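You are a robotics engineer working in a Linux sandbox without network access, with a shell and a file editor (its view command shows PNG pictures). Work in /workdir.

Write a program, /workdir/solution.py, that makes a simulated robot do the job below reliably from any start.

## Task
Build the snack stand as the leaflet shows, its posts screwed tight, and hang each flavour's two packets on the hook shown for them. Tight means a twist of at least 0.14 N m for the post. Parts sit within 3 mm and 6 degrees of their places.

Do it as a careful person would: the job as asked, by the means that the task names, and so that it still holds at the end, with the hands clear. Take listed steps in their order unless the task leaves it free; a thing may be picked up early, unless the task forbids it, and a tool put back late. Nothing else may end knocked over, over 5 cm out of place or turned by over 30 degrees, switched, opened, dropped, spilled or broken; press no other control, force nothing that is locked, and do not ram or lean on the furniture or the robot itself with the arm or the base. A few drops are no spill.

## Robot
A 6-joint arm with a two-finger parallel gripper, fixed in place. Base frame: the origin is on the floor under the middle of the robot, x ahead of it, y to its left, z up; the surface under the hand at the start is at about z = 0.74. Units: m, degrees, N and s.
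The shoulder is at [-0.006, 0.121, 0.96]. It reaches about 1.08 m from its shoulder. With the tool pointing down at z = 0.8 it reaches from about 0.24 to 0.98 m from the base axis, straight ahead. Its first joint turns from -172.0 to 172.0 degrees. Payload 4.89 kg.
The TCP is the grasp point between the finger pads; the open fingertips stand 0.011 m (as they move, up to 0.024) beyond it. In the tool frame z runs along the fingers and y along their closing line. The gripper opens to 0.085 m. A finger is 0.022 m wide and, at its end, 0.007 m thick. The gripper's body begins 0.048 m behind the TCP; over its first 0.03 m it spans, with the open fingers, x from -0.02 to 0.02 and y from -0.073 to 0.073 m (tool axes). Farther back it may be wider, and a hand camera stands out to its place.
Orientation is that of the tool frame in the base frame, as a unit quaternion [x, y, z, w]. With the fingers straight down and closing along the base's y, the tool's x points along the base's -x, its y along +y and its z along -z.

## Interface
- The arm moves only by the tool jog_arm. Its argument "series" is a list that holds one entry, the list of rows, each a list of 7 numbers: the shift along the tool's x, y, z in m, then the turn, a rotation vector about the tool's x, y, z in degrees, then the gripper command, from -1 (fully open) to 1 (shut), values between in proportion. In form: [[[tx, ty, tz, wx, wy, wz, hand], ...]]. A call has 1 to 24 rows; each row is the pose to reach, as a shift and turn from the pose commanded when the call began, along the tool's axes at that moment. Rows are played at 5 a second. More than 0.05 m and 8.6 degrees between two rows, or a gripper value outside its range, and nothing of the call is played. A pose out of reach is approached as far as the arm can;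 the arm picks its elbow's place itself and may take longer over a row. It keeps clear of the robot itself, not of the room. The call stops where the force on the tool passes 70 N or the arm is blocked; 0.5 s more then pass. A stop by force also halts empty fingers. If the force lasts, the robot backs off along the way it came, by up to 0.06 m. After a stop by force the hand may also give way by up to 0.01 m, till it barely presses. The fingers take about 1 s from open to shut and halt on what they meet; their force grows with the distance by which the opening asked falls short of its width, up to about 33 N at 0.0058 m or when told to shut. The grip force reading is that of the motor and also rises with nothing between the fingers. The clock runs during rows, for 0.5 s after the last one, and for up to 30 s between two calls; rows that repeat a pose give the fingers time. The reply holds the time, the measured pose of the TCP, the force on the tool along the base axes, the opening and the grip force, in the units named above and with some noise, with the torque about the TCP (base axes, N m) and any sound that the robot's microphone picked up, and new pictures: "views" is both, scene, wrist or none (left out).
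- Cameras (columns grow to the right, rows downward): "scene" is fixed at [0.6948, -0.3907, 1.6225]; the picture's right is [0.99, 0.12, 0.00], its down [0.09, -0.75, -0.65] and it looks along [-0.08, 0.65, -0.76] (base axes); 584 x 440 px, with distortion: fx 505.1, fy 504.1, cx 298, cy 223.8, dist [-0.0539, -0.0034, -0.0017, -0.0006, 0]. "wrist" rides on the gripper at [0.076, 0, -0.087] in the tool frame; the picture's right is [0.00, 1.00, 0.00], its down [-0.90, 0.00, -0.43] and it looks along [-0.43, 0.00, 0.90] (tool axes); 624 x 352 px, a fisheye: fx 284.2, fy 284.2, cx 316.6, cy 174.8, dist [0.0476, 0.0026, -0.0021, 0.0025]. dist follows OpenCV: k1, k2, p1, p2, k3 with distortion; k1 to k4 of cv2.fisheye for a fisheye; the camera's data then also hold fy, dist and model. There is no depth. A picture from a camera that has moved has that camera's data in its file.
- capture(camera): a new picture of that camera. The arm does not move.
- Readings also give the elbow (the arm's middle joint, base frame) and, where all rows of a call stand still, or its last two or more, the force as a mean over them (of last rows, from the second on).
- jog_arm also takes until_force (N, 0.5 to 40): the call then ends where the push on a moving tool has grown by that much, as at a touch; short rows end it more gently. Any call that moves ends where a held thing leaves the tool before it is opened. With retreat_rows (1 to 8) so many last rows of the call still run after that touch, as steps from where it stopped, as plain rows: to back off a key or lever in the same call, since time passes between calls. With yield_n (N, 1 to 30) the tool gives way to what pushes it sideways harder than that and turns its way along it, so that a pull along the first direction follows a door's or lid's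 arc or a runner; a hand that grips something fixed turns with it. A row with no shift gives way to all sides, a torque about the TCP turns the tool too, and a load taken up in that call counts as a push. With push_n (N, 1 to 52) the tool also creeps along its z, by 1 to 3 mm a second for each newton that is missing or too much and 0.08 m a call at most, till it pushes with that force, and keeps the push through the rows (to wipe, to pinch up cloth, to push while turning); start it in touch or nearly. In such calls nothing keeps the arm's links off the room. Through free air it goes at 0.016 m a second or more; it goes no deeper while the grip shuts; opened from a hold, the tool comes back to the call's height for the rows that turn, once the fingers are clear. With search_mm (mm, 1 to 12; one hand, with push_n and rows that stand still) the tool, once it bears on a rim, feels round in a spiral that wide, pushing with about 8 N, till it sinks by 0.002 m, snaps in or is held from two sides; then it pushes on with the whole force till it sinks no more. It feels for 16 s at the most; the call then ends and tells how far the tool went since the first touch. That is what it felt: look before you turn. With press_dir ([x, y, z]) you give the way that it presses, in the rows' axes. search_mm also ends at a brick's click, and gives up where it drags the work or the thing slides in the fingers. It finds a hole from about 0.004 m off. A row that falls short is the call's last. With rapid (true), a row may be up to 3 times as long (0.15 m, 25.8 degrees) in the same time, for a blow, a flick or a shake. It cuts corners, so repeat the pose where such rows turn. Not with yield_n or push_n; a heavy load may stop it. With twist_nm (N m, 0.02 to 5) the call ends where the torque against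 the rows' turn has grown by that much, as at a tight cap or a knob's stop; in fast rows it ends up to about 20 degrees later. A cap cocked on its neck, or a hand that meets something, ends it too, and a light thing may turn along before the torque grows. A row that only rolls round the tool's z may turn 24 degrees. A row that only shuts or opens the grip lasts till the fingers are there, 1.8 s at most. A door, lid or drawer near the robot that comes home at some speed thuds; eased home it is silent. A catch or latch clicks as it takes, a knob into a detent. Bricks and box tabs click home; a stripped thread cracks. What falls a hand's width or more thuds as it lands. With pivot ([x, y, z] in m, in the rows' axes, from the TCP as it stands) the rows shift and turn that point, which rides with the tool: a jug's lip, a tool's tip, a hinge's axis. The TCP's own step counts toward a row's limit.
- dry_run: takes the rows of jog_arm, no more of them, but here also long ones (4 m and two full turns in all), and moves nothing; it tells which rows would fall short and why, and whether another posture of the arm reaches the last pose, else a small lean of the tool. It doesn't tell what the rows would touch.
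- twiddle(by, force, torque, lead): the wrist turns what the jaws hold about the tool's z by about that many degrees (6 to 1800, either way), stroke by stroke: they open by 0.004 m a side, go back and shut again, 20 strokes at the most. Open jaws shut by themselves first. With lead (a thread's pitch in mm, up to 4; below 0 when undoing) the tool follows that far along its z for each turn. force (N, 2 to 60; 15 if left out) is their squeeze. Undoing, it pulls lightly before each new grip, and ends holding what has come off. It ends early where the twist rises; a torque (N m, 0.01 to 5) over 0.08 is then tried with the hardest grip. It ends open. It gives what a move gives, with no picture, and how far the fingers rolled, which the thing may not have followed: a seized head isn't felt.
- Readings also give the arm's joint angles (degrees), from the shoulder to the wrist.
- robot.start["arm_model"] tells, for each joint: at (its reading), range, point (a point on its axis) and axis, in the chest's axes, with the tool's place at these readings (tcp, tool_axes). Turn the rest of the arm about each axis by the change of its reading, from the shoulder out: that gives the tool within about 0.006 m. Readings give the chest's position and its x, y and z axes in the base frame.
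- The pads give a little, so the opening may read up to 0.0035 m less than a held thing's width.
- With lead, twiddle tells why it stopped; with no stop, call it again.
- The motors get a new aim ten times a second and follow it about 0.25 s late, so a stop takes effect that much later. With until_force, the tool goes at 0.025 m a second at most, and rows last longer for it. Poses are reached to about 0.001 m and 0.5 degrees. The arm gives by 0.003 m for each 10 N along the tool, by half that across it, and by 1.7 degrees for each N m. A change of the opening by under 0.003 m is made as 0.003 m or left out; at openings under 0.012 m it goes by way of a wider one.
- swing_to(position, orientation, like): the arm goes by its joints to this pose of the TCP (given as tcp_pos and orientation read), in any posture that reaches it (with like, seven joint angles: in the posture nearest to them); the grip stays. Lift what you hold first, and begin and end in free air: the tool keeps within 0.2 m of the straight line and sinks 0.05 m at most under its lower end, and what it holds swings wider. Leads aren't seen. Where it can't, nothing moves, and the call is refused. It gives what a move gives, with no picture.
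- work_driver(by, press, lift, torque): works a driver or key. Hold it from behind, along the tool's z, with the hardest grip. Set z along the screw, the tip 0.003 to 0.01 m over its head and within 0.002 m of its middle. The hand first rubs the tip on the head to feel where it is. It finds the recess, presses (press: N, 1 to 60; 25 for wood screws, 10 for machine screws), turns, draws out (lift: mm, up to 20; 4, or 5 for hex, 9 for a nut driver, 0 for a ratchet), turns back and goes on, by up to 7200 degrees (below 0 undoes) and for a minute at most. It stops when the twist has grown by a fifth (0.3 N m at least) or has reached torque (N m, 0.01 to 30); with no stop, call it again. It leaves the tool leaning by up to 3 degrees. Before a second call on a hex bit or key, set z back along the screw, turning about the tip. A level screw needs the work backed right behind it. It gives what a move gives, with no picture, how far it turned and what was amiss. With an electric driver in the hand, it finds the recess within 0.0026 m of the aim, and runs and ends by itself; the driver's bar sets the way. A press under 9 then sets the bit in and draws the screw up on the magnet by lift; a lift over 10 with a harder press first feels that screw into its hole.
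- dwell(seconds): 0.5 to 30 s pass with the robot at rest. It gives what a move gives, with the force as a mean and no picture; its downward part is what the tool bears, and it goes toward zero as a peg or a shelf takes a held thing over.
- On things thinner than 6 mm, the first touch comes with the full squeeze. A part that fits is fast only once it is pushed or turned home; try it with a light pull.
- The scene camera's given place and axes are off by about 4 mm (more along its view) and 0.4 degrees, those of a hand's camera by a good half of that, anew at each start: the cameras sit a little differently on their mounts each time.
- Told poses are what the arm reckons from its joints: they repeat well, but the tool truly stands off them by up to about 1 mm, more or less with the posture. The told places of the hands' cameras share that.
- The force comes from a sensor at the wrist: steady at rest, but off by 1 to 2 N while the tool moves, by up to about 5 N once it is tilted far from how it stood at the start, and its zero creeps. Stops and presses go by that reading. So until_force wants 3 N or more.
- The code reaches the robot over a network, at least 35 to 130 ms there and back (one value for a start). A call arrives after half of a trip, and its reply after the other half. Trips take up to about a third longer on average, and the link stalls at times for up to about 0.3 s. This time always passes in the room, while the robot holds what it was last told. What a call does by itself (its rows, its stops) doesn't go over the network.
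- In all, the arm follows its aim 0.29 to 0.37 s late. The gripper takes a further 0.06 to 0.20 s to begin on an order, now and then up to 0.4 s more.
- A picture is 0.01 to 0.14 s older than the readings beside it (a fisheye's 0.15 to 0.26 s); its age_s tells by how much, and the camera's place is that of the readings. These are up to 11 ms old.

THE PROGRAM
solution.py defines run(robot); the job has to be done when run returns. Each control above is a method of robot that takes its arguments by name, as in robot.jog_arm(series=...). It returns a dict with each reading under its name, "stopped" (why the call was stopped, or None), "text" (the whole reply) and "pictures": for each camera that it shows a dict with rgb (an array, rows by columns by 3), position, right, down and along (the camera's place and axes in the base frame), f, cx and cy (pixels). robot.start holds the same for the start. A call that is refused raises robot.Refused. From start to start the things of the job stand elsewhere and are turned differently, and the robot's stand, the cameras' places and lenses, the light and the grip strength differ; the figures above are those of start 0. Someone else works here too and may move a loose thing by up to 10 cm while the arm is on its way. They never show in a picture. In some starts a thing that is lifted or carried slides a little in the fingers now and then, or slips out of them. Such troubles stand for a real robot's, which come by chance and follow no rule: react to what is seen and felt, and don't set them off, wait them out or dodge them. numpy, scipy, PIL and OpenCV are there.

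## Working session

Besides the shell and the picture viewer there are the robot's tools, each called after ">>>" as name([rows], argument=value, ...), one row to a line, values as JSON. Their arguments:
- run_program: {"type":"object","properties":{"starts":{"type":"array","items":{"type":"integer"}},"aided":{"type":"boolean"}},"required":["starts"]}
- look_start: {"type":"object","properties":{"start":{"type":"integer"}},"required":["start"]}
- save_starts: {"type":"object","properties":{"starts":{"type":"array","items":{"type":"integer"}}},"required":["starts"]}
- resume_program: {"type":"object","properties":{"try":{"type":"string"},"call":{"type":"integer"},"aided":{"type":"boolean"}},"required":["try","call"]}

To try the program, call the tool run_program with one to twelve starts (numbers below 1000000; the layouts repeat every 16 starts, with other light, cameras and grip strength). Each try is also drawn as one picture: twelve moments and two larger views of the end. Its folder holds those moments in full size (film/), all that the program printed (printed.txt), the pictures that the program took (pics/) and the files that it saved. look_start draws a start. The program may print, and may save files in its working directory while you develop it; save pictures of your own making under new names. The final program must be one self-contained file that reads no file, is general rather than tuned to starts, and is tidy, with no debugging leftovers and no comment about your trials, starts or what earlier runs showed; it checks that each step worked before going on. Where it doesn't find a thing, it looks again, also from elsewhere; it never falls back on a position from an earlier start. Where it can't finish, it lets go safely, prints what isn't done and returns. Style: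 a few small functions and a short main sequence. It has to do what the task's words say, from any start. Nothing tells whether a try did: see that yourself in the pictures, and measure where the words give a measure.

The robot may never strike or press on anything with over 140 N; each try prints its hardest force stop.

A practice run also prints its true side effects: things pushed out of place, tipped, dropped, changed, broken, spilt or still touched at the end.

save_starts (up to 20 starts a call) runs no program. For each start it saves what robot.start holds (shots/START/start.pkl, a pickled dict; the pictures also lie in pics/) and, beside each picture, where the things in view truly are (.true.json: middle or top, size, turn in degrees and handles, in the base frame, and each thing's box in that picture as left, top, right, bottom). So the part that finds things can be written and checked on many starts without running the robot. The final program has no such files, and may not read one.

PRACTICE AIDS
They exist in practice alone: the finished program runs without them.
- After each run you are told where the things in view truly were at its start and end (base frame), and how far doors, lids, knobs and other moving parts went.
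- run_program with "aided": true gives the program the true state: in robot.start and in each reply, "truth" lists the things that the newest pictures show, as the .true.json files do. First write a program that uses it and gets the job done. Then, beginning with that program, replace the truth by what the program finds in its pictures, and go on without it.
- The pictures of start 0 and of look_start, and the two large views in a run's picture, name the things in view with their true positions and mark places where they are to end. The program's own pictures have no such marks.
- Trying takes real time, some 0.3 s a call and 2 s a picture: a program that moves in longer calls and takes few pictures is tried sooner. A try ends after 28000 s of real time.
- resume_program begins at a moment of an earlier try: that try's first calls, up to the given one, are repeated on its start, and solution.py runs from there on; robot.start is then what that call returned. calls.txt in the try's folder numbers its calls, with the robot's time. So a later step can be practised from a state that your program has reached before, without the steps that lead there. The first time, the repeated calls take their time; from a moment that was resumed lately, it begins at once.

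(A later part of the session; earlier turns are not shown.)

```bash
cd /workdir && cat dev/x_stress.py && cat src/a_head.py src/e_arm.py
```

```text
# ---- stress harness: drops things on purpose while they are carried
_P = dict(post=.3, rail=.6, hook=.25, sign=.8, blue=.2, black=.2, orange=.2); _X = dict(rng=None, left=None, fresh=True)
_take0 = take
def take(b, t, g):
    if _X['rng'] is None: _X['rng'] = np.random.default_rng(int(abs(b.stand[0].point()).sum() * 1e7))
    _X['left'] = None; _take0(b, t, g); r = _X['rng']
    if r.random() < _P[t.kind] * (1 if _X['fresh'] else 0): _X['left'] = int(r.choice([0, 1, 1, 1]))
_mount0 = Seat.mount
def _mount(s, b, t): _X['fresh'] = True; _mount0(s, b, t)
Seat.mount = _mount
_jog0 = Arm.jog
def _jog(a, poses, views='none', **k):
    if _S['t'] > 4300: raise RuntimeError('time cap')
    if _X['left'] is not None and a.carried and not k and len(poses) > 3:
        _X['left'] -= 1
        if _X['left'] < 0:
            _X['left'], _X['fresh'] = None, False; i = int(_X['rng'].integers(1, len(poses) + 1))
            _jog0(a, poses[:i]); o, c = a.opening, a.carried
            log('FORCED DROP at', a.tool[:3, 3].round(3).tolist()); a.carried = None; a.opening = min(85, c + 14); _jog0(a, [a.aim] * 3); a.opening = o; _jog0(a, [a.aim] * 5); a.carried = c
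            return _jog0(a, [a.aim])
    return _jog0(a, poses, views=views, **k)
Arm.jog = _jog
"""Builds the snack stand: posts, rail, hooks, two rounds of packets, head sign.

Every thing is a set of coloured convex parts. The same parts are used to find it
in the hand camera's pictures, to measure it in the fingers, and to keep clear of it.
Poses are 4 x 4 matrices in metres; shapes and offsets are written in millimetres.
"""
import contextlib
import itertools
from functools import cached_property, lru_cache

import cv2
import numpy as np
from numpy.linalg import inv as inverse
from scipy.ndimage import map_coordinates
from scipy.spatial import ConvexHull
from scipy.spatial.transform import Rotation

cv2.setNumThreads(1)

MM = 0.001
TABLE = 0.74
UP = np.array([0.0, 0.0, 1.0])
FLAVOURS = ("blue", "black", "orange")  # aloo, pudina, ratlami: left to right on the leaflet
SEATS = (-79, 0, 79)


class Trouble(Exception):
    """A step did not work out."""


class OutOfReach(Trouble):
    """The arm did not get where it was told."""


# ---------------------------------------------------------------- poses

def pose(position=(0, 0, 0), rotation=np.eye(3)):
    matrix = np.eye(4)
    matrix[:3, :3], matrix[:3, 3] = rotation, position
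    return matrix


def shift(x=0, y=0, z=0):
    return pose(np.array([x, y, z]) * MM)


def turn(axis, degrees):
    c, s = np.cos(np.radians(degrees)), np.sin(np.radians(degrees))
    i, j = {"x": (1, 2), "y": (2, 0), "z": (0, 1)}[axis]
    matrix = np.eye(4)
    matrix[i, i], matrix[i, j], matrix[j, i], matrix[j, j] = c, -s, s, c
    return matrix


def twist(step):
    """The pose given by a shift in millimetres and a rotation vector in degrees."""
    return pose(np.array(step[:3]) * MM, cv2.Rodrigues(np.radians(np.array(step[3:], float)))[0])


def untwist(matrix):
    return np.r_[matrix[:3, 3] / MM, Rotation.from_matrix(matrix[:3, :3]).as_rotvec(degrees=True)]


def carry(matrix, points):
    return points @ matrix[:3, :3].T + matrix[:3, 3]


def unit(vectors):
    return vectors / (np.linalg.norm(vectors, axis=-1, keepdims=True) + 1e-12)


def cross(a, b):
    return np.array([a[1] * b[2] - a[2] * b[1], a[2] * b[0] - a[0] * b[2], a[0] * b[1] - a[1] * b[0]])


def gap(a, b):
    """The distance between two poses in millimetres."""
    return np.linalg.norm(a[:3, 3] - b[:3, 3]) / MM


def bearing(vector):
    return np.degrees(np.arctan2(vector[1], vector[0]))


def is_upright(matrix):
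    return matrix[2, 2] > 0.9


def angle(a, b):
    return np.degrees(np.arccos(np.clip(unit(a) @ unit(b), -1, 1)))



# ---------------------------------------------------------------- the arm

DOWN = turn("y", 180)
SHOULDER = np.array([0.06, 0.0, 0.96])
STRETCH, ROLL, STEEP = 0.812, 168, -0.45  # limits of the arm's length, the wrist's roll, the tool's upward part
UPPER_ARM, FOREARM, REARING = 0.425, 0.392, 112  # their lengths, and how far the upper arm may be raised backward
EYE, SIGHT = np.array([0.076, 0, -0.087]), np.array([-0.43, 0, 0.903])  # the camera's place and view on the tool
WIDE = 85  # the widest opening
PRESS = 4  # newtons, for rubbing and wiping


class Posture:
    """How the arm stands for a pose of the tool."""

    def __init__(self, tool):
        outer = tool[:3, 3] - 0.2422 * tool[:3, 2]
        x, y, _ = outer - SHOULDER
        swing = np.arctan2(y, x) - np.arcsin(0.134 / max(np.hypot(x, y), 0.134))
        self.side = np.array([-np.sin(swing), np.cos(swing), 0])
        link = unit(cross(tool[:3, 2], self.side))
        inner = outer - 0.1 * link - 0.134 * self.side
        self.stretch = np.linalg.norm(inner - SHOULDER)
        bend = np.arccos(min((UPPER_ARM ** 2 + self.stretch ** 2 - FOREARM ** 2) / (2 * UPPER_ARM * self.stretch), 1))
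        rearing = bend + np.arcsin((inner - SHOULDER)[2] / self.stretch)
        elbow = SHOULDER + UPPER_ARM * (np.cos(rearing) * cross(self.side, UP) + np.sin(rearing) * UP)
        self.joints = [outer, outer - 0.1 * link, inner, elbow]
        self.roll = np.degrees(np.arctan2(link @ tool[:3, 1], -link @ tool[:3, 0]))
        self.slant = 4 * (1 + tool[2, 2]) ** 2
        self.strain = abs(self.roll) / 1000 + self.slant
        self.possible = bool(0.25 < self.stretch < STRETCH and abs(self.roll) < ROLL and np.degrees(rearing) < REARING
                             and abs(tool[:3, 2] @ self.side) < 0.8 and tool[2, 2] < STEEP)


def rolled(tool, roll):
    return tool @ turn("z", roll - Posture(tool).roll)


def lifted(tool, load, height):
    """The pose raised till the load's points are at that height, leaning outward where the arm is too short."""
    points = carry(tool, load)
    pivot, side = pose(points[points[:, 2].argmin()]), Posture(tool).side
    for lean in range(45):
        high = pivot @ twist([0, 0, 0, *(-lean * side)]) @ inverse(pivot) @ tool
        high[2, 3] += max(height - carry(high, load)[:, 2].min(), 0)
        if Posture(high).stretch < STRETCH:
            break
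    return high


def ascent(tool, load, height):
    """Poses straight up from this one till the load is at that height."""
    lowest = carry(tool, load)[:, 2].min()
    levels = np.linspace(lowest, height, max(int((height - lowest) / 0.04) + 2, 0))
    return [tool] + [lifted(tool, load, level) for level in levels[1:]]


def crossing(start, end):
    """Poses from one place to another that go round the base and keep the wrist's roll within its range."""
    ends = np.array([[*tool[:3, 3], *tool[:3, 2], Posture(tool).roll, np.hypot(*tool[:2, 3])] for tool in (start, end)])
    change = ends[1] - ends[0]
    turning = np.hypot(abs(change[6]) + abs(bearing(start[:3, 3]) - bearing(end[:3, 3])), angle(*ends[:, 3:6]))
    for values in np.linspace(*ends, int(max(np.linalg.norm(change[:3]) / 0.042, turning / 6)) + 2):
        values[:2] *= max(min(values[7], 0.55) / np.hypot(*values[:2]), 1)
        z = unit(values[3:6])
        y = unit(cross(z, (1, 0, 0)))
        yield rolled(pose(values[:3], np.c_[cross(y, z), y, z]), values[6])


class Arm:
    """Moves the robot and keeps track of the pose and opening that it was told."""

    def __init__(self, robot):
        self.robot, self.reply, self.opening = robot, robot.start, WIDE
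        self.aim = self.tool
        self.carried = None  # the width of what is being carried

    @property
    def tool(self):
        return tool_pose(self.reply)

    @property
    def width(self):
        return self.reply["gripper_width"] / MM

    def grips(self, width):
        """Whether the fingers press on something that wide."""
        return max(width - 9, width / 2) < self.width < width + 2 and self.reply["gripper_force"] > 0.8

    def jog(self, poses, views="none", **guard):
        """One call; gives the reason if it ended early."""
        steps = [untwist(inverse(self.aim) @ tool) for tool in poses]
        rows = [[*map(float, step * (MM, MM, MM, 1, 1, 1)), 1 - 2 * self.opening / WIDE] for step in steps]
        try:
            self.reply = self.robot.jog_arm(series=[rows], views=views, **guard)
        except self.robot.Refused as refusal:
            raise Trouble(refusal) from refusal
        stopped = self.reply["stopped"] or ""
        free = not stopped and "push_n" not in guard
        short = free and gap(self.tool, poses[-1]) > 12
        self.aim = poses[-1] if free and not short and "out of reach" not in self.reply["text"] else self.tool
        if self.carried and not self.grips(self.carried):
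            raise Trouble("the thing has slipped out of the fingers")
        if short:
            raise OutOfReach("the arm fell short")
        return stopped

    def follow(self, poses, stride=45, **guard):
        """Goes through the poses in strides of so many millimetres; tells whether a touch ended it."""
        rows = []
        for start, end in zip([self.aim, *poses], poses):
            step = untwist(inverse(start) @ end)
            effort = max(np.linalg.norm(step[:3]) / stride, np.linalg.norm(step[3:]) / 6.5)
            rows += [start @ twist(step * share) for share in np.linspace(0, 1, int(effort + 1.999))[1:]]
        for first in range(0, len(rows), 22):
            stopped = self.jog(rows[first:first + 22], **guard)
            if "left the tool" in stopped:  # a soft thing that gives may read so too; jog checks the grip
                steps = [np.linalg.norm(untwist(inverse(self.aim) @ row)) for row in rows[first:first + 22]]
                return self.follow(rows[first + np.argmin(steps) + 1:], stride, **guard)
            if stopped and guard:
                return True
            if stopped:
                raise Trouble(stopped)
        return False

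    def settle(self, tool):
        """Goes to a pose nearby and allows for what the readings show to be left."""
        self.follow([tool], stride=15)
        self.jog([tool] * 2)
        self.aim = self.aim @ twist(untwist(inverse(self.aim) @ self.tool) * 0.7)

    def rub(self, sweep):
        """Slides to and fro by a vector while pressing lightly."""
        shares = np.interp(np.arange(1, 25), (0, 6, 18, 24), (0, 1, -1, 0))
        self.jog([pose(share * sweep) @ self.aim for share in shares], push_n=PRESS, yield_n=PRESS)

    def wipe(self, vector):
        """Comes down on what is under the fingers and slides by a vector while pressing on it lightly."""
        press = max(PRESS + self.reply["contact_force"][2], 1)  # the sensor's zero moves as the tool leans
        self.follow([shift(z=-10) @ self.aim], stride=2.5, until_force=3)
        calls = int(np.linalg.norm(vector) / 0.06) + 1
        for _ in range(calls):
            self.jog([pose(share * vector / calls) @ self.aim for share in np.linspace(0, 1, 24)],
                     push_n=press, yield_n=10, press_dir=(-self.aim[2, :3]).tolist())

    def grip(self, opening):
        self.opening, self.carried = opening, None
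        for _ in range(4):
            if not self.jog([self.aim] * 3):
                break

    def picture(self):
        self.jog([self.aim] * 2, views="wrist")
        return self.reply

    def tighten(self):
        """Screws down what is between the fingers; tells whether it came tight."""
        self.reply = self.robot.twiddle(by=1800, lead=1.25, torque=0.2, force=20)
        self.aim, self.opening = self.tool, round(self.width)
        return "rose to the torque" in self.reply["text"]
```

```bash
cd /workdir && cat src/f_plan.py src/g_bench.py
```

```text
# ---------------------------------------------------------------- planning

# The camera, the housing opposite it and the wrist, in the tool's frame.
BULK = [box(None, (30, 97), (-16, 16), (-122, -76)), box(None, (-58, -30), (-25, 25), (-135, -74)),
        rod(None, (0, 0, -72), (0, 0, -300), 84)]
MARGINS = {"leaflet": 20, "rail": 0.2, **dict.fromkeys((*FLAT, "sign"), 0.5)}
ROAM = 0.38  # the hand strays no farther from the way to the foot or a board: walls may be near
DETOUR = 6  # what it costs to set a thing down and take it again
ROUGH = 20  # a grasp that costs this much only serves to set a thing down another way


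@lru_cache(None)
def hand_corners(opening):
    return np.concatenate([part.corners for part in hand_parts(opening) + BULK])


class Grasp:
    """A way to hold a thing: the fingertips go bite millimetres past a point on it, turned and tilted."""

    def __init__(self, kind, point, yaw, tilt, width, bite, cost, roll=0):
        self.kind, self.width, self.cost = kind, width, cost
        self.closing = width - 7.5 if kind in FLAVOURS and width > 6 else 0
        self.opening, self.release = width + (10 if width > 50 else 16), max(width + 8, 14)
        tip = fingertip(self.closing or width)
        self.tool = shift(*point) @ turn("z", yaw) @ turn("y", tilt) @ DOWN @ turn("z", roll) @ shift(z=bite - tip)
        if kind in FLAVOURS and abs(unit(carry(self.tool, EYE) - HOLE * MM * UP)[1]) < 0.4:
            self.cost += ROUGH  # seen edge on, the hole cannot be measured

    @cached_property
    def back(self):
        """The step back along the fingers that takes them clear of the thing."""
        points = Thing(self.kind, inverse(self.tool)).skin() / MM
        return shift(z=points[abs(points[:, 0]) < 14, 2].min() - fingertip(self.opening) - 14)

    @cached_property
    def stands_up(self):
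        """Whether the thing can be set upright on the table in this grasp."""
        skin, hand = Thing(self.kind, pose()).skin(), carry(self.tool, hand_corners(self.release))
        return self.tool[2, 2] < (STEEP if self.kind in ("rail", "sign") else -0.6) and any(
            carry(rest, hand)[:, 2].min() > (skin @ rest[2, :3]).min() for _, rest in PARKED[self.kind]
            if is_upright(rest))

    @cached_property
    def clean(self):
        """Whether the hand touches the thing only with its pads, even if a hook is a little aside."""
        hand, corners = Thing("hand", pose(), hand_parts(self.width + 2) + BULK), hand_corners(self.width + 2)
        things = (Thing(self.kind, shift(x) @ inverse(self.tool)) for x in ((-2, 2) if self.kind == "hook" else [0]))
        return all(min(hand.distances(thing.skin()).min(), thing.distances(corners).min()) > 0.3 for thing in things)


def packet_grasps(kind):
    from_top = [Grasp(kind, (0, y, 96), yaw, tilt, 58, 8, abs(tilt) / 10 + abs(y) / 10)
                for y, yaw, tilt in grid((0, -3, 3), (90, 270), (0, -15, 15, -30, 30, -45, 45))]
    by_seal = [Grasp(kind, (0, 0, 98), yaw, tilt, 2, 8, 10 + abs(tilt) / 10)
               for yaw, tilt in grid((0, 180), (0, -20, 20, -40, 40))]
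    from_face = []
    leans = (-70, -53, -47, -40, -25, 0, 20, 30, 40, 50, 60, 70)
    for z, yaw, side, lean, depth in grid((7, 14, 28, 45, 62, 76), (90, 270), (-1, 1), leans, (7, 4)):
        sine, cosine = np.sin(np.radians(lean)), np.cos(np.radians(lean))
        bite = (depth - 11 * abs(sine)) / cosine  # the pads' leading corners go that deep past the middle
        point = (0, 0, z + bite * sine - 11 * cosine * np.sign(lean))
        from_face.append(Grasp(kind, point, yaw, side * (90 - lean), 58, bite, 12 - depth + abs(z - 45) / 15))
    return from_top + by_seal + from_face


# For things that have fallen over, as (points, yaws, tilts, width, bites, rolls).
# The rail is stood up by its middle pips, the sign by a socket.
ALL_ROUND = range(-165, 181, 15)
PINCHES = {
    "post": [([(0, 0, 122)], range(0, 360, 30), (-90, -55, -45, 45, 55, 90), 25, (3, 5, 9), 0),
             (grid(0, 0, (20, 55, 90)), (0, 180), (-130, -110, -90, -70, -50, 50, 70, 90, 110, 130), 16, (0, 4), 0)],
    "hook": [(grid(0, 0, (12, 14, 17)), (0, 180), range(-90, 91, 15), 5, (-0.5, 1, 2.5, 4, 7), 0),
             (grid(0, (0, -3), (-6, 0)), (90, 270), ALL_ROUND, 18, (-2, 1, 4, 7), 0),
             (grid(0, (-30, -58), -11), range(-175, 180, 10), 90, 4, 2.5, (-90, 90)),
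             (grid(0, (-30, -58), -11), (90, 270), ALL_ROUND, 4, 2.5, 0)],
    "rail": [([(0, -y * 5.1, 30.2)], 90 * y, 62, 29, 0, 0) for y in (-1, 1)]
    + [(grid((-40, 40), 0, 10), 90, (-90, 90), 20, 5, (-90, 90))],
    "sign": [(grid(ENDS, 0, 5.6), (90, 270), 62, 17, (1, 2.5), 0),
             (grid((-50, 0, 50), 0, 46.5), (90, 270), (75, 83, 90, 97, 105), 53, (1, 4), (-90, 90))],
    **dict.fromkeys(FLAVOURS, [(grid((-12, 12), 0, 32), (0, 180), ALL_ROUND, 17, (6, 12), 0)]),
}


@lru_cache(None)
def grasps(kind):
    rough = [Grasp(kind, point, yaw, tilt, width, bite, ROUGH + (12 - bite) / 3, roll)
             for points, yaws, tilts, width, bites, rolls in PINCHES[kind] for point in points
             for yaw, tilt, bite, roll in grid(yaws, tilts, bites, rolls)]
    if kind == "post":
        usual = [Grasp(kind, (0, 0, 122), yaw, tilt, 25, 13, abs(tilt) / 10)
                 for yaw, tilt in grid(range(0, 360, 30), (0, -10, 10, -20, 20, -30, 30, -45, 45))]
    elif kind == "hook":
        usual = [Grasp(kind, (0, 0, 10), yaw, tilt, 18 if yaw % 180 else 5, 4, abs(tilt) / 10 + yaw % 180 / 60)
                 for yaw, tilt in grid((0, 90, 180, 270), (0, -15, 15))]
    elif kind in ("rail", "sign"):
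        height, width, bite = (10, 6, 5) if kind == "rail" else (58, 4, 12)
        usual = [Grasp(kind, (x if yaw else -x, 0, height), yaw, tilt, width, bite, abs(tilt) / 10 + (50 - x) / 25)
                 for x, yaw, tilt in grid((50, 0, -50), (0, 180), (0, -15, 15, -30, 30))]
    else:
        usual = packet_grasps(kind)
    return usual + [grasp for grasp in rough if grasp.clean]


# Where each thing may be pressed on to drag it.
PRESSED = {"post": grid(0, 0, (30, 75, 122)), "hook": grid(0, 0, (-10, 0)) + grid(0, (-35, -65), -11),
           "rail": grid(range(-100, 101, 50), 0, 10), "sign": grid(range(-100, 101, 50), 0, (28, 66)),
           **dict.fromkeys(FLAVOURS, grid((-18, 0, 18), 0, (8, 38, 66)))}


class Press:
    """The shut fingertips just over a point of a thing, to drag it out from where no grasp fits."""

    width = closing = opening = release = 0
    back = shift(z=-130)

    def __init__(self, thing, point, yaw, lean):
        tool = turn("z", yaw) @ turn("y", lean) @ DOWN
        corner = carry(tool, np.array([-11 * np.sign(lean), 0, fingertip(0)]) * MM)
        self.tool = inverse(thing.pose) @ pose(point + 4 * MM * UP - corner) @ tool
        self.cost = abs(lean) / 20 + 40 * np.linalg.norm((point - thing.centre())[:2])


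def presses(thing):
    skin = thing.skin()
    for point in (thing.point(*point) for point in PRESSED[thing.kind]):
        point[2] = skin[np.linalg.norm((skin - point)[:, :2], axis=1) < 11 * MM, 2].max()
        yield from (Press(thing, point, *turns) for turns in grid(range(0, 360, 20), (0, 20, -32, 35, 45, 53)))


class Goal:
    """Where a thing is to go: its poses on the way in, from a look at a distance to its rest, on a base."""

    def __init__(self, way, base=None, seat=None, cost=0):
        self.way, self.base, self.seat, self.cost = way, base, seat, cost

    def poses(self):
        return [self.base.pose @ step for step in self.way] if self.base else self.way


class Slide(Goal):
    """A goal that a thing is dragged to."""


class Room:
    """Tells where the hand and the arm may go among the things."""

    def __init__(self, stand, others, ceiling, tried=(), spare=0):
        self.stand, self.others, self.things, self.ceiling, self.tried = stand, others, stand + others, ceiling, tried
        self.margins = [(-1 if thing.kind in FLAVOURS and thing in stand else MARGINS.get(thing.kind, 1.5))
                        + spare * (thing.kind not in FLAT) for thing in self.things]
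        self.skins = [thing.skin() for thing in self.things]
        self.bounds = [(skin.min(0) - 0.08, skin.max(0) + 0.08) for skin in self.skins]
        self.ways = np.concatenate([np.linspace((0, 0), thing.pose[:2, 3], 8)
                                    for thing in self.things if thing.kind in FLAT])

    def stray(self, points):
        return np.linalg.norm(points[:, None, :2] - self.ways, axis=2).min(1).max()

    def reaches(self, point):
        return self.stray(point[None]) < ROAM - 0.06 and np.hypot(*point[:2]) > 0.35

    def allows(self, tool, opening, apart_from=None):
        posture, corners = Posture(tool), carry(tool, hand_corners(opening))
        arm = np.concatenate([np.linspace(*link, n) for link, n in zip(itertools.pairwise(posture.joints), (3, 3, 8))])
        hand, both = Thing("hand", tool, hand_parts(opening) + BULK), np.r_[corners, arm]
        if (not posture.possible or corners[:, 2].min() < TABLE or arm[:, 2].min() < TABLE + 0.09
                or self.stray(corners) > ROAM or self.stray(arm[:6]) > ROAM - 0.05):
            return False
        for thing, margin, skin, (low, high) in zip(self.things, self.margins, self.skins, self.bounds):
            if thing is not apart_from and (both.max(0) > low).all() and (both.min(0) < high).all():
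                gaps = (hand.distances(skin).min(), thing.distances(corners).min(),
                        np.linalg.norm(skin[::3, None] - arm, axis=2).min() / MM - 72)
                if min(gaps) < margin:
                    return False
        return True

    def allows_leaving(self, tool, grasp, opening, apart_from=None):
        """Whether the open hand can draw back from this pose and rise."""
        way = [tool, tool @ twist(untwist(grasp.back) / 2), tool @ grasp.back]
        return (all(self.allows(step, opening, apart_from) for step in way)
                and all(self.allows(step, opening, apart_from)
                        for step in ascent(way[-1], hand_corners(opening), self.ceiling)[1:]))

    def covers(self, thing):
        """Whether the rail, or what hangs on it, is above the thing."""
        skin = thing.skin()[::3]
        roofs = [roof[roof[:, 2] > skin[:, 2].max() + 0.02][::3] for other, roof in zip(self.stand, self.skins)
                 if other.kind != "post"]
        return any((np.linalg.norm(roof[:, None, :2] - skin[:, :2], axis=2) < 6 * MM).any() for roof in roofs)

    def allows_reaching(self, thing, grasp):
        """Whether the open hand gets there, in a way that has not failed already."""
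        tool = thing.pose @ grasp.tool
        return self.allows_leaving(tool, grasp, grasp.opening) and not any(
            gap(tool, old) < 8 and angle(tool[:3, 2], old[:3, 2]) < 13 and abs(tool[:3, 1] @ old[:3, 1]) > 0.9
            for old in self.tried)

    def allows_taking(self, thing, grasp):
        tool, closed = thing.pose @ grasp.tool, round(grasp.closing or grasp.width)
        return (all(self.allows(shift(z=z) @ tool, closed, thing) for z in (0, 30))
                and self.allows_reaching(thing, grasp))

    def allows_putting(self, thing, grasp, goal, held):
        """held is the tool's pose in the thing's frame."""
        tools = [step @ held for step in goal.poses()]
        swept = np.concatenate([Thing(thing.kind, step).skin() for step in goal.poses()[:2]])
        return (all(Posture(tool).possible for tool in tools)
                and all(other.distances(swept).min() > 3 for other in self.others if other is not thing)
                and all(self.allows(tool, round(grasp.closing or grasp.width), thing) for tool in tools[::-1])
                and self.allows_leaving(tools[-1], grasp, grasp.release, thing))

    def would_allow(self, thing, place, choice):
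        """Whether the thing could be taken with one of these grasps if it were at that place."""
        laid = Thing(thing.kind, place)
        room = Room(self.stand, [laid if other is thing else other for other in self.others], self.ceiling)
        return not room.covers(laid) and any(room.allows_taking(laid, grasp) for grasp in choice)

    def is_handy(self, thing, goal):
        """Whether the thing, once at this goal, could be taken plainly or, if it lies, so as to be stood up."""
        place = goal.poses()[-1]
        return self.would_allow(thing, place, (grasp for grasp in grasps(thing.kind)
                                               if (grasp.cost < DETOUR / 2 if is_upright(place) else grasp.stands_up)))

    def allows_sliding(self, thing, goal):
        swept = np.concatenate([Thing(thing.kind, shift(z=5) @ step).skin()[::3] for step in goal.way])
        return all(other.distances(swept).min() > 2 for other in self.things if other is not thing)

    def plan_drag(self, thing, goals):
        """The thing, a grasp or else a press, and a goal that work together; best a goal where it can be taken."""
        holds, fair = [], None
        for choice in (grasps(thing.kind), presses(thing)):
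            choice = sorted(choice, key=lambda hold: hold.cost + Posture(thing.pose @ hold.tool).strain)
            holds += itertools.islice((hold for hold in choice if self.allows_reaching(thing, hold)), 20)
        for goal in (goal for goal in goals if self.allows_sliding(thing, goal)):
            fitting = (hold for hold in holds
                       if self.allows_leaving(goal.way[-1] @ hold.tool, hold, hold.release, thing)
                       and all(self.allows(step @ hold.tool, hold.width, thing) for step in goal.way))
            if hold := next(fitting, None):
                fair = fair or (thing, hold, goal)
                if self.would_allow(thing, goal.way[-1], grasps(thing.kind)):
                    return thing, hold, goal
        return fair

    def plan(self, choices, limit=np.inf):
        """The cheapest thing, grasp and goal that work together, out of (thing, goals) pairs."""
        options = []
        for thing, goals in (choice for choice in choices if not self.covers(choice[0])):
            ends = [(goal, goal.poses()[-1]) for goal in goals]
            for grasp in grasps(thing.kind):
                taking = Posture(thing.pose @ grasp.tool)
                for goal, end in ends if taking.possible and grasp.cost < limit else ():
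                    if end[2] @ grasp.tool[:, 2] < STEEP and not (goal.seat and grasp.cost >= ROUGH):
                        putting = Posture(end @ grasp.tool)
                        cost = (grasp.cost + goal.cost + taking.strain + putting.strain
                                + abs(taking.roll - putting.roll) / 1000 + 10 * putting.slant * bool(goal.seat))
                        options += [(cost, thing, grasp, goal)] * (putting.possible and bool(cost < limit))
        allows_taking, is_handy = lru_cache(None)(self.allows_taking), lru_cache(None)(self.is_handy)
        wary = Room(self.stand, self.others, self.ceiling, spare=6)
        for _, thing, grasp, goal in sorted(options, key=lambda option: option[0]):
            if (allows_taking(thing, grasp) and (goal.seat or is_handy(thing, goal))
                    and (self if goal.seat else wary).allows_putting(thing, grasp, goal, grasp.tool)):
                return thing, grasp, goal
        return None


# ---------------------------------------------------------------- keeping track of the things

COUNTS = {**dict.fromkeys(FIXTURES, 1), "post": 2, "rail": 1, "sign": 1, "hook": 3, **dict.fromkeys(FLAVOURS, 2)}
# Where the camera looks from, as (yaw, pitch, distance): on a tour, round a place, and close to one thing.
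TOUR = {"hook board": [(-20, 0, 0.37), (40, -10, 0.35)],
        "foot": [(110, 0, 0.36), (10, 20, 0.4), (0, -15, 0.33), (-110, 0, 0.36)],
        "packet board": [(-90, 0, 0.42), (-30, 10, 0.42), (30, 0, 0.42), (90, 0, 0.42)]}
ROUND = [(-100, 0, 0.38), (-45, 15, 0.38), (0, -15, 0.38), (45, 15, 0.38), (100, 0, 0.38)]
CLOSE = [(120, 5, 0.26), (40, 10, 0.26), (0, -20, 0.23), (-40, 10, 0.26), (-120, 5, 0.26)]


class Bench:
    """The things on the table as last seen, and the hand that moves among them."""

    def __init__(self, robot):
        self.arm, self.lens = Arm(robot), Lens()
        self.stand, self.others = [], []  # the stand begins with its foot
        self.table = None  # a chart of the whole table
        self.target = None  # the thing that was handled or inspected last
        self.grasp = self.hold = None  # hold is the tool's pose in the target's frame while it is held
        self.tried = []  # poses of the tool in which it has reached for something and not lifted it

    @property
    def things(self):
        return self.stand + self.others

    def missing(self):
        counts = {kind: count - sum(thing.kind == kind for thing in self.things) for kind, count in COUNTS.items()}
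        return {kind: count for kind, count in counts.items() if count > 0}

    def forget(self, thing):
        self.others = [other for other in self.others if other is not thing]

    def ceiling(self):
        """The height above which everything but the leaflet is cleared."""
        crowned = any(thing.kind == "sign" and thing.point()[2] > TABLE + 0.1 for thing in self.things)
        return TABLE + (0.26 if crowned else 0.205)

    def room(self, *more, without=()):
        others = [thing for thing in (*self.others, *more) if thing not in without]
        return Room(self.stand, others, self.ceiling(), self.tried)

    def load(self):
        """Points of the hand and of what it holds, in the tool's frame."""
        held = [Thing(self.target.kind, inverse(self.hold)).skin()] if self.arm.carried else []
        return np.concatenate([hand_corners(self.arm.opening), *held])

    def rise(self):
        """Goes up above everything; where the arm gets in its own way, with the hand set steeper."""
        arm = self.arm
        try:
            arm.follow(ascent(arm.aim, self.load(), self.ceiling()), stride=30)
        except OutOfReach:
            steeper = arm.aim @ twist([0, 0, 0, *(20 * cross(arm.aim[2, :3], UP))])
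            arm.follow(ascent(steeper, self.load(), self.ceiling()), stride=30)

    def travel(self, tool, opening=None, descend=True):
        """Goes up, across above everything, and down to the pose."""
        self.rise()
        self.arm.opening = self.arm.opening if opening is None else opening
        load, leaflets = self.load(), [thing for thing in self.others if thing.kind == "leaflet"]
        for height in (self.ceiling(), TABLE + 0.29):
            down = ascent(lifted(tool, load, 0), load, height)[::-1]
            across = [lifted(step, load, height) for step in crossing(self.arm.aim, down[0])]
            if all(leaflet.distances(carry(step, load)).min() > 15 for leaflet in leaflets for step in across):
                break
        self.arm.follow(across)
        if descend:
            self.arm.follow(down, stride=30)

    def look(self):
        return View(self.arm.picture(), self.lens)

    def view(self, point, yaw, pitch, distance, room=None):
        """A picture of a point, toward the bearing yaw as far as there is space; from low down only in a room."""
        aside, corners, space = (yaw - bearing(point) + 180) % 360 - 180, hand_corners(WIDE), self.stand and self.room()
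        inward = (self.stand[0].point() - point) * (1, 1, 0) if space else 0
        for pull, share in grid((0, 0.15, 0.3, 0.6, 1), (1, 0.75, 0.5, 0.25, 0)):
            tool = turn("z", bearing(point) + share * aside) @ DOWN @ turn("y", -pitch)
            tool[:3, 3] = point + pull * inward - tool[:3, :3] @ (EYE + distance * SIGHT)
            tool = lifted(rolled(tool, np.clip(Posture(tool).roll, -150, 150)), corners, TABLE + 0.13)
            way = ascent(tool, corners, self.ceiling())
            if not space or space.allows(way[-1], WIDE):
                break
        with contextlib.suppress(OutOfReach):
            self.travel(tool, WIDE, descend=room and all(room.allows(step, WIDE) for step in way))
        return self.look()

    def views(self, point, stations, turned=0, room=None):
        return [self.view(point, bearing(point) + yaw + turned, *rest, room) for yaw, *rest in stations]

    def tour(self, turned=0):
        return [view for kind, stations in TOUR.items() for thing in self.things if thing.kind == kind
                for view in self.views(thing.point(z=25), stations, turned)]

    def chart(self, views, centre, half):
        return Chart(views, centre, half, [thing for thing in self.things if thing.kind not in FLAT])

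    def survey(self):
        """Finds the foot and the boards from high up, then everything from nearer by."""
        views = []
        for radius, pitch, yaws in ((0.75, 5, (60, 20, -20)), (0.62, -10, (-35, 0, 35, 68))):
            self.stand = []
            views += [self.view(carry(turn("z", yaw), np.array([radius, 0, TABLE])), yaw, pitch, 0.58) for yaw in yaws]
            self.lens.balance(views)
            chart = Chart(views, (0.3, 0), 1.0)
            self.stand = find("foot", 1, chart, [])
            self.others = [thing for kind in BOARDS for thing in find(kind, 1, chart, self.stand)]
            if len(self.things) == 3:
                break
        if not self.stand:
            raise Trouble("the foot is nowhere to be seen")
        views = self.tour()
        self.lens.balance(views)
        calibrate(self.lens, self.stand[0], views)
        self.others, self.target, self.table = [], self.stand[0], Chart(views, self.stand[0].point(), 0.62)
        for kind, count in COUNTS.items():
            self.others += find(kind, count, self.table, self.things)
        self.locate_stand(self.table)
        if self.missing():
            self.search(self.chart(views, self.stand[0].point(), 0.62))

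    def search(self, chart):
        """Looks closely at what in a chart may be the missing things, and adopts the likeliest."""
        for kind, count in self.missing().items():
            if kind in FIXTURES:
                self.others += find(kind, count, Chart(chart.views, self.stand[0].point(), 0.7), self.things)
                continue
            trials = []
            for guess in find_anyhow(kind, count + 2, chart, self.things):
                if sum(share > SURE for share, _ in trials) < count and self.room().reaches(guess.centre()):
                    views = self.views(guess.centre(), CLOSE, room=self.room(guess))
                    near = self.chart(views, guess.centre(), np.ptp(guess.skin(), axis=0).max() / 2 + 0.06)
                    known = self.things + [thing for share, thing in trials if share > SURE]
                    trials += [(thing.share, thing) for thing in find_anyhow(kind, 1, near, known)]
            self.others += best_of(trials, count, self.things)

    def move_stand(self, place):
        step = place @ inverse(self.stand[0].pose)
        for thing in self.stand:
            thing.pose = step @ thing.pose

    def align_stand(self, views, spreads=(3, 3, 0, 0, 0, 1)):
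        """Corrects the stand's place by its foot, posts and rail, and tells what share of them was found."""
        frame = [thing for thing in self.stand if thing.kind in ("foot", "post", "rail")]
        twins = [Thing(thing.kind, thing.pose) for thing in frame]
        share = measure(twins, views, [thing for thing in self.things if thing not in frame], spreads)
        if share > GONE:
            self.move_stand(twins[0].pose)
        return share

    def locate_stand(self, chart):
        """Sets the stand, with all that is on it, where and which way round it fits best."""
        known, trials = self.stand[0].pose, []
        for place in [known] + [foot.pose for _, foot in itertools.islice(guesses(chart, "foot", RESTS["foot"]), 1)]:
            for yaw in (0, 180):
                self.move_stand(place @ turn("z", yaw))
                trials.append((np.nan_to_num(self.align_stand(chart.views, LEVEL)), self.stand[0].pose))
        share, place = max(trials, key=lambda trial: trial[0])
        self.move_stand(place if share > GONE else known)
        if not share > GONE:
            raise Trouble("the stand is nowhere to be seen")

    def is_gone(self, thing, views):
        """Whether the views should show the thing where it was, and do not; follows it if it was only nudged."""
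        scene, twin = [other for other in self.things[1:] if other is not thing], Thing(thing.kind, thing.pose)
        share = measure([Thing(thing.kind, thing.pose)], views, scene, (1, 1, 1, 1, 1, 1), reaches=(3, 2))
        nudged = fit(twin, views, scene, LEVEL if thing.kind in FIXTURES else LOOSE) > max(share + 0.1, 0.6)
        if nudged and not overlaps(twin, [other for other in scene if other.kind == thing.kind]):
            thing.pose = twin.pose
            return False
        return share < GONE

    def review(self, place=None, turned=0):
        """Looks round a place, or over the whole table, for whatever is no longer where it was."""
        if place is None:
            centre, half, views = self.stand[0].point(), 0.62, self.tour(turned)
        else:
            centre, half = np.r_[place[:2], TABLE + 0.02], 0.3
            views = self.views(centre, ROUND, turned)
        if np.linalg.norm(self.stand[0].point() - centre) < 0.25:
            self.locate_stand(Chart(views, self.stand[0].point(), 0.3))
        self.others = [thing for thing in self.others if not self.is_gone(thing, views)]
        self.search(self.chart(views, centre, half))

    def bare_table(self, thing, shunned=()):
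        """For each cell of the table's chart, how far the top is bare round it but for this thing."""
        bare = (cv2.blur(self.table.level("table", 0), (5, 5)) > 130).astype(np.uint8)
        for other in self.things:
            if other is not thing:
                cells = cv2.convexHull(self.table.cells(other.skin())[:, ::-1].copy())
                cv2.fillConvexPoly(bare, cells, 0)
                cv2.polylines(bare, [cells], True, 0, 40 if other in shunned else 16 if other.kind == "foot" else 1)
        return cv2.distanceTransform(bare, cv2.DIST_L2, 5) * Chart.CELL

    def parkings(self, thing, shunned=()):
        """Goals on the bare table, well within reach and away from the stand and the shunned things."""
        gaps, goals = self.bare_table(thing, shunned), []
        spots = self.table.origin + np.argwhere(gaps[::4, ::4, None] > 0.012) * 4 * Chart.CELL
        spots = spots[abs(np.linalg.norm(spots[:, :2], axis=1) - 0.68) < 0.22]
        degrees, apart = (10, 0.04) if thing.kind in ("rail", "sign") else (30, 0.12)  # long things fit in few places
        for (cost, rest), yaw in itertools.product(PARKED[thing.kind], range(0, 360, degrees)):
            turned = turn("z", yaw) @ shift(z=-(Thing(thing.kind, pose()).skin() @ rest[2, :3]).min() / MM) @ rest
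            room = gaps[tuple(self.table.cells(spots[:, None] + Thing(thing.kind, turned).skin()[::7]).T)].min(0)
            costs = np.linalg.norm(spots - self.stand[0].point(), axis=1) + 30 * np.maximum(0.05 - room, 0)
            free = room > 0.012
            while free.any():
                best = np.argmin(np.where(free, costs, np.inf))
                way = [pose(spots[best] + z * MM * UP) @ turned for z in (50, 8, 0)]
                goals.append(Goal(way, cost=DETOUR + cost + costs[best]))
                free &= np.linalg.norm(spots - spots[best], axis=1) > apart
        return goals

    def slides(self, thing):
        """Goals that a thing may be dragged to without leaving the table, those in the open first."""
        gaps, goals = self.bare_table(thing), []
        flats = [self.table.cells(flat.skin()) for flat in self.things if flat.kind in FLAT]
        edges = ConvexHull(np.concatenate([np.argwhere(gaps > 0.03), *flats])).equations
        for length, yaw in grid((45, 75, 120, 180), range(0, 360, 15)):
            step = turn("z", yaw)[:3, 0] * length * MM
            room = gaps[tuple(self.table.cells(thing.skin() + step).T)]
            if (edges @ (*self.table.cells(thing.centre() + step), 1)).max() < 0:
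                way = [pose(step * way / length) @ thing.pose for way in range(15, length + 1, 15)]
                goals.append(Slide(way, cost=length / 100 + 60 * np.maximum(0.05 - room, 0).mean()))
        return sorted(goals, key=lambda goal: goal.cost)
```

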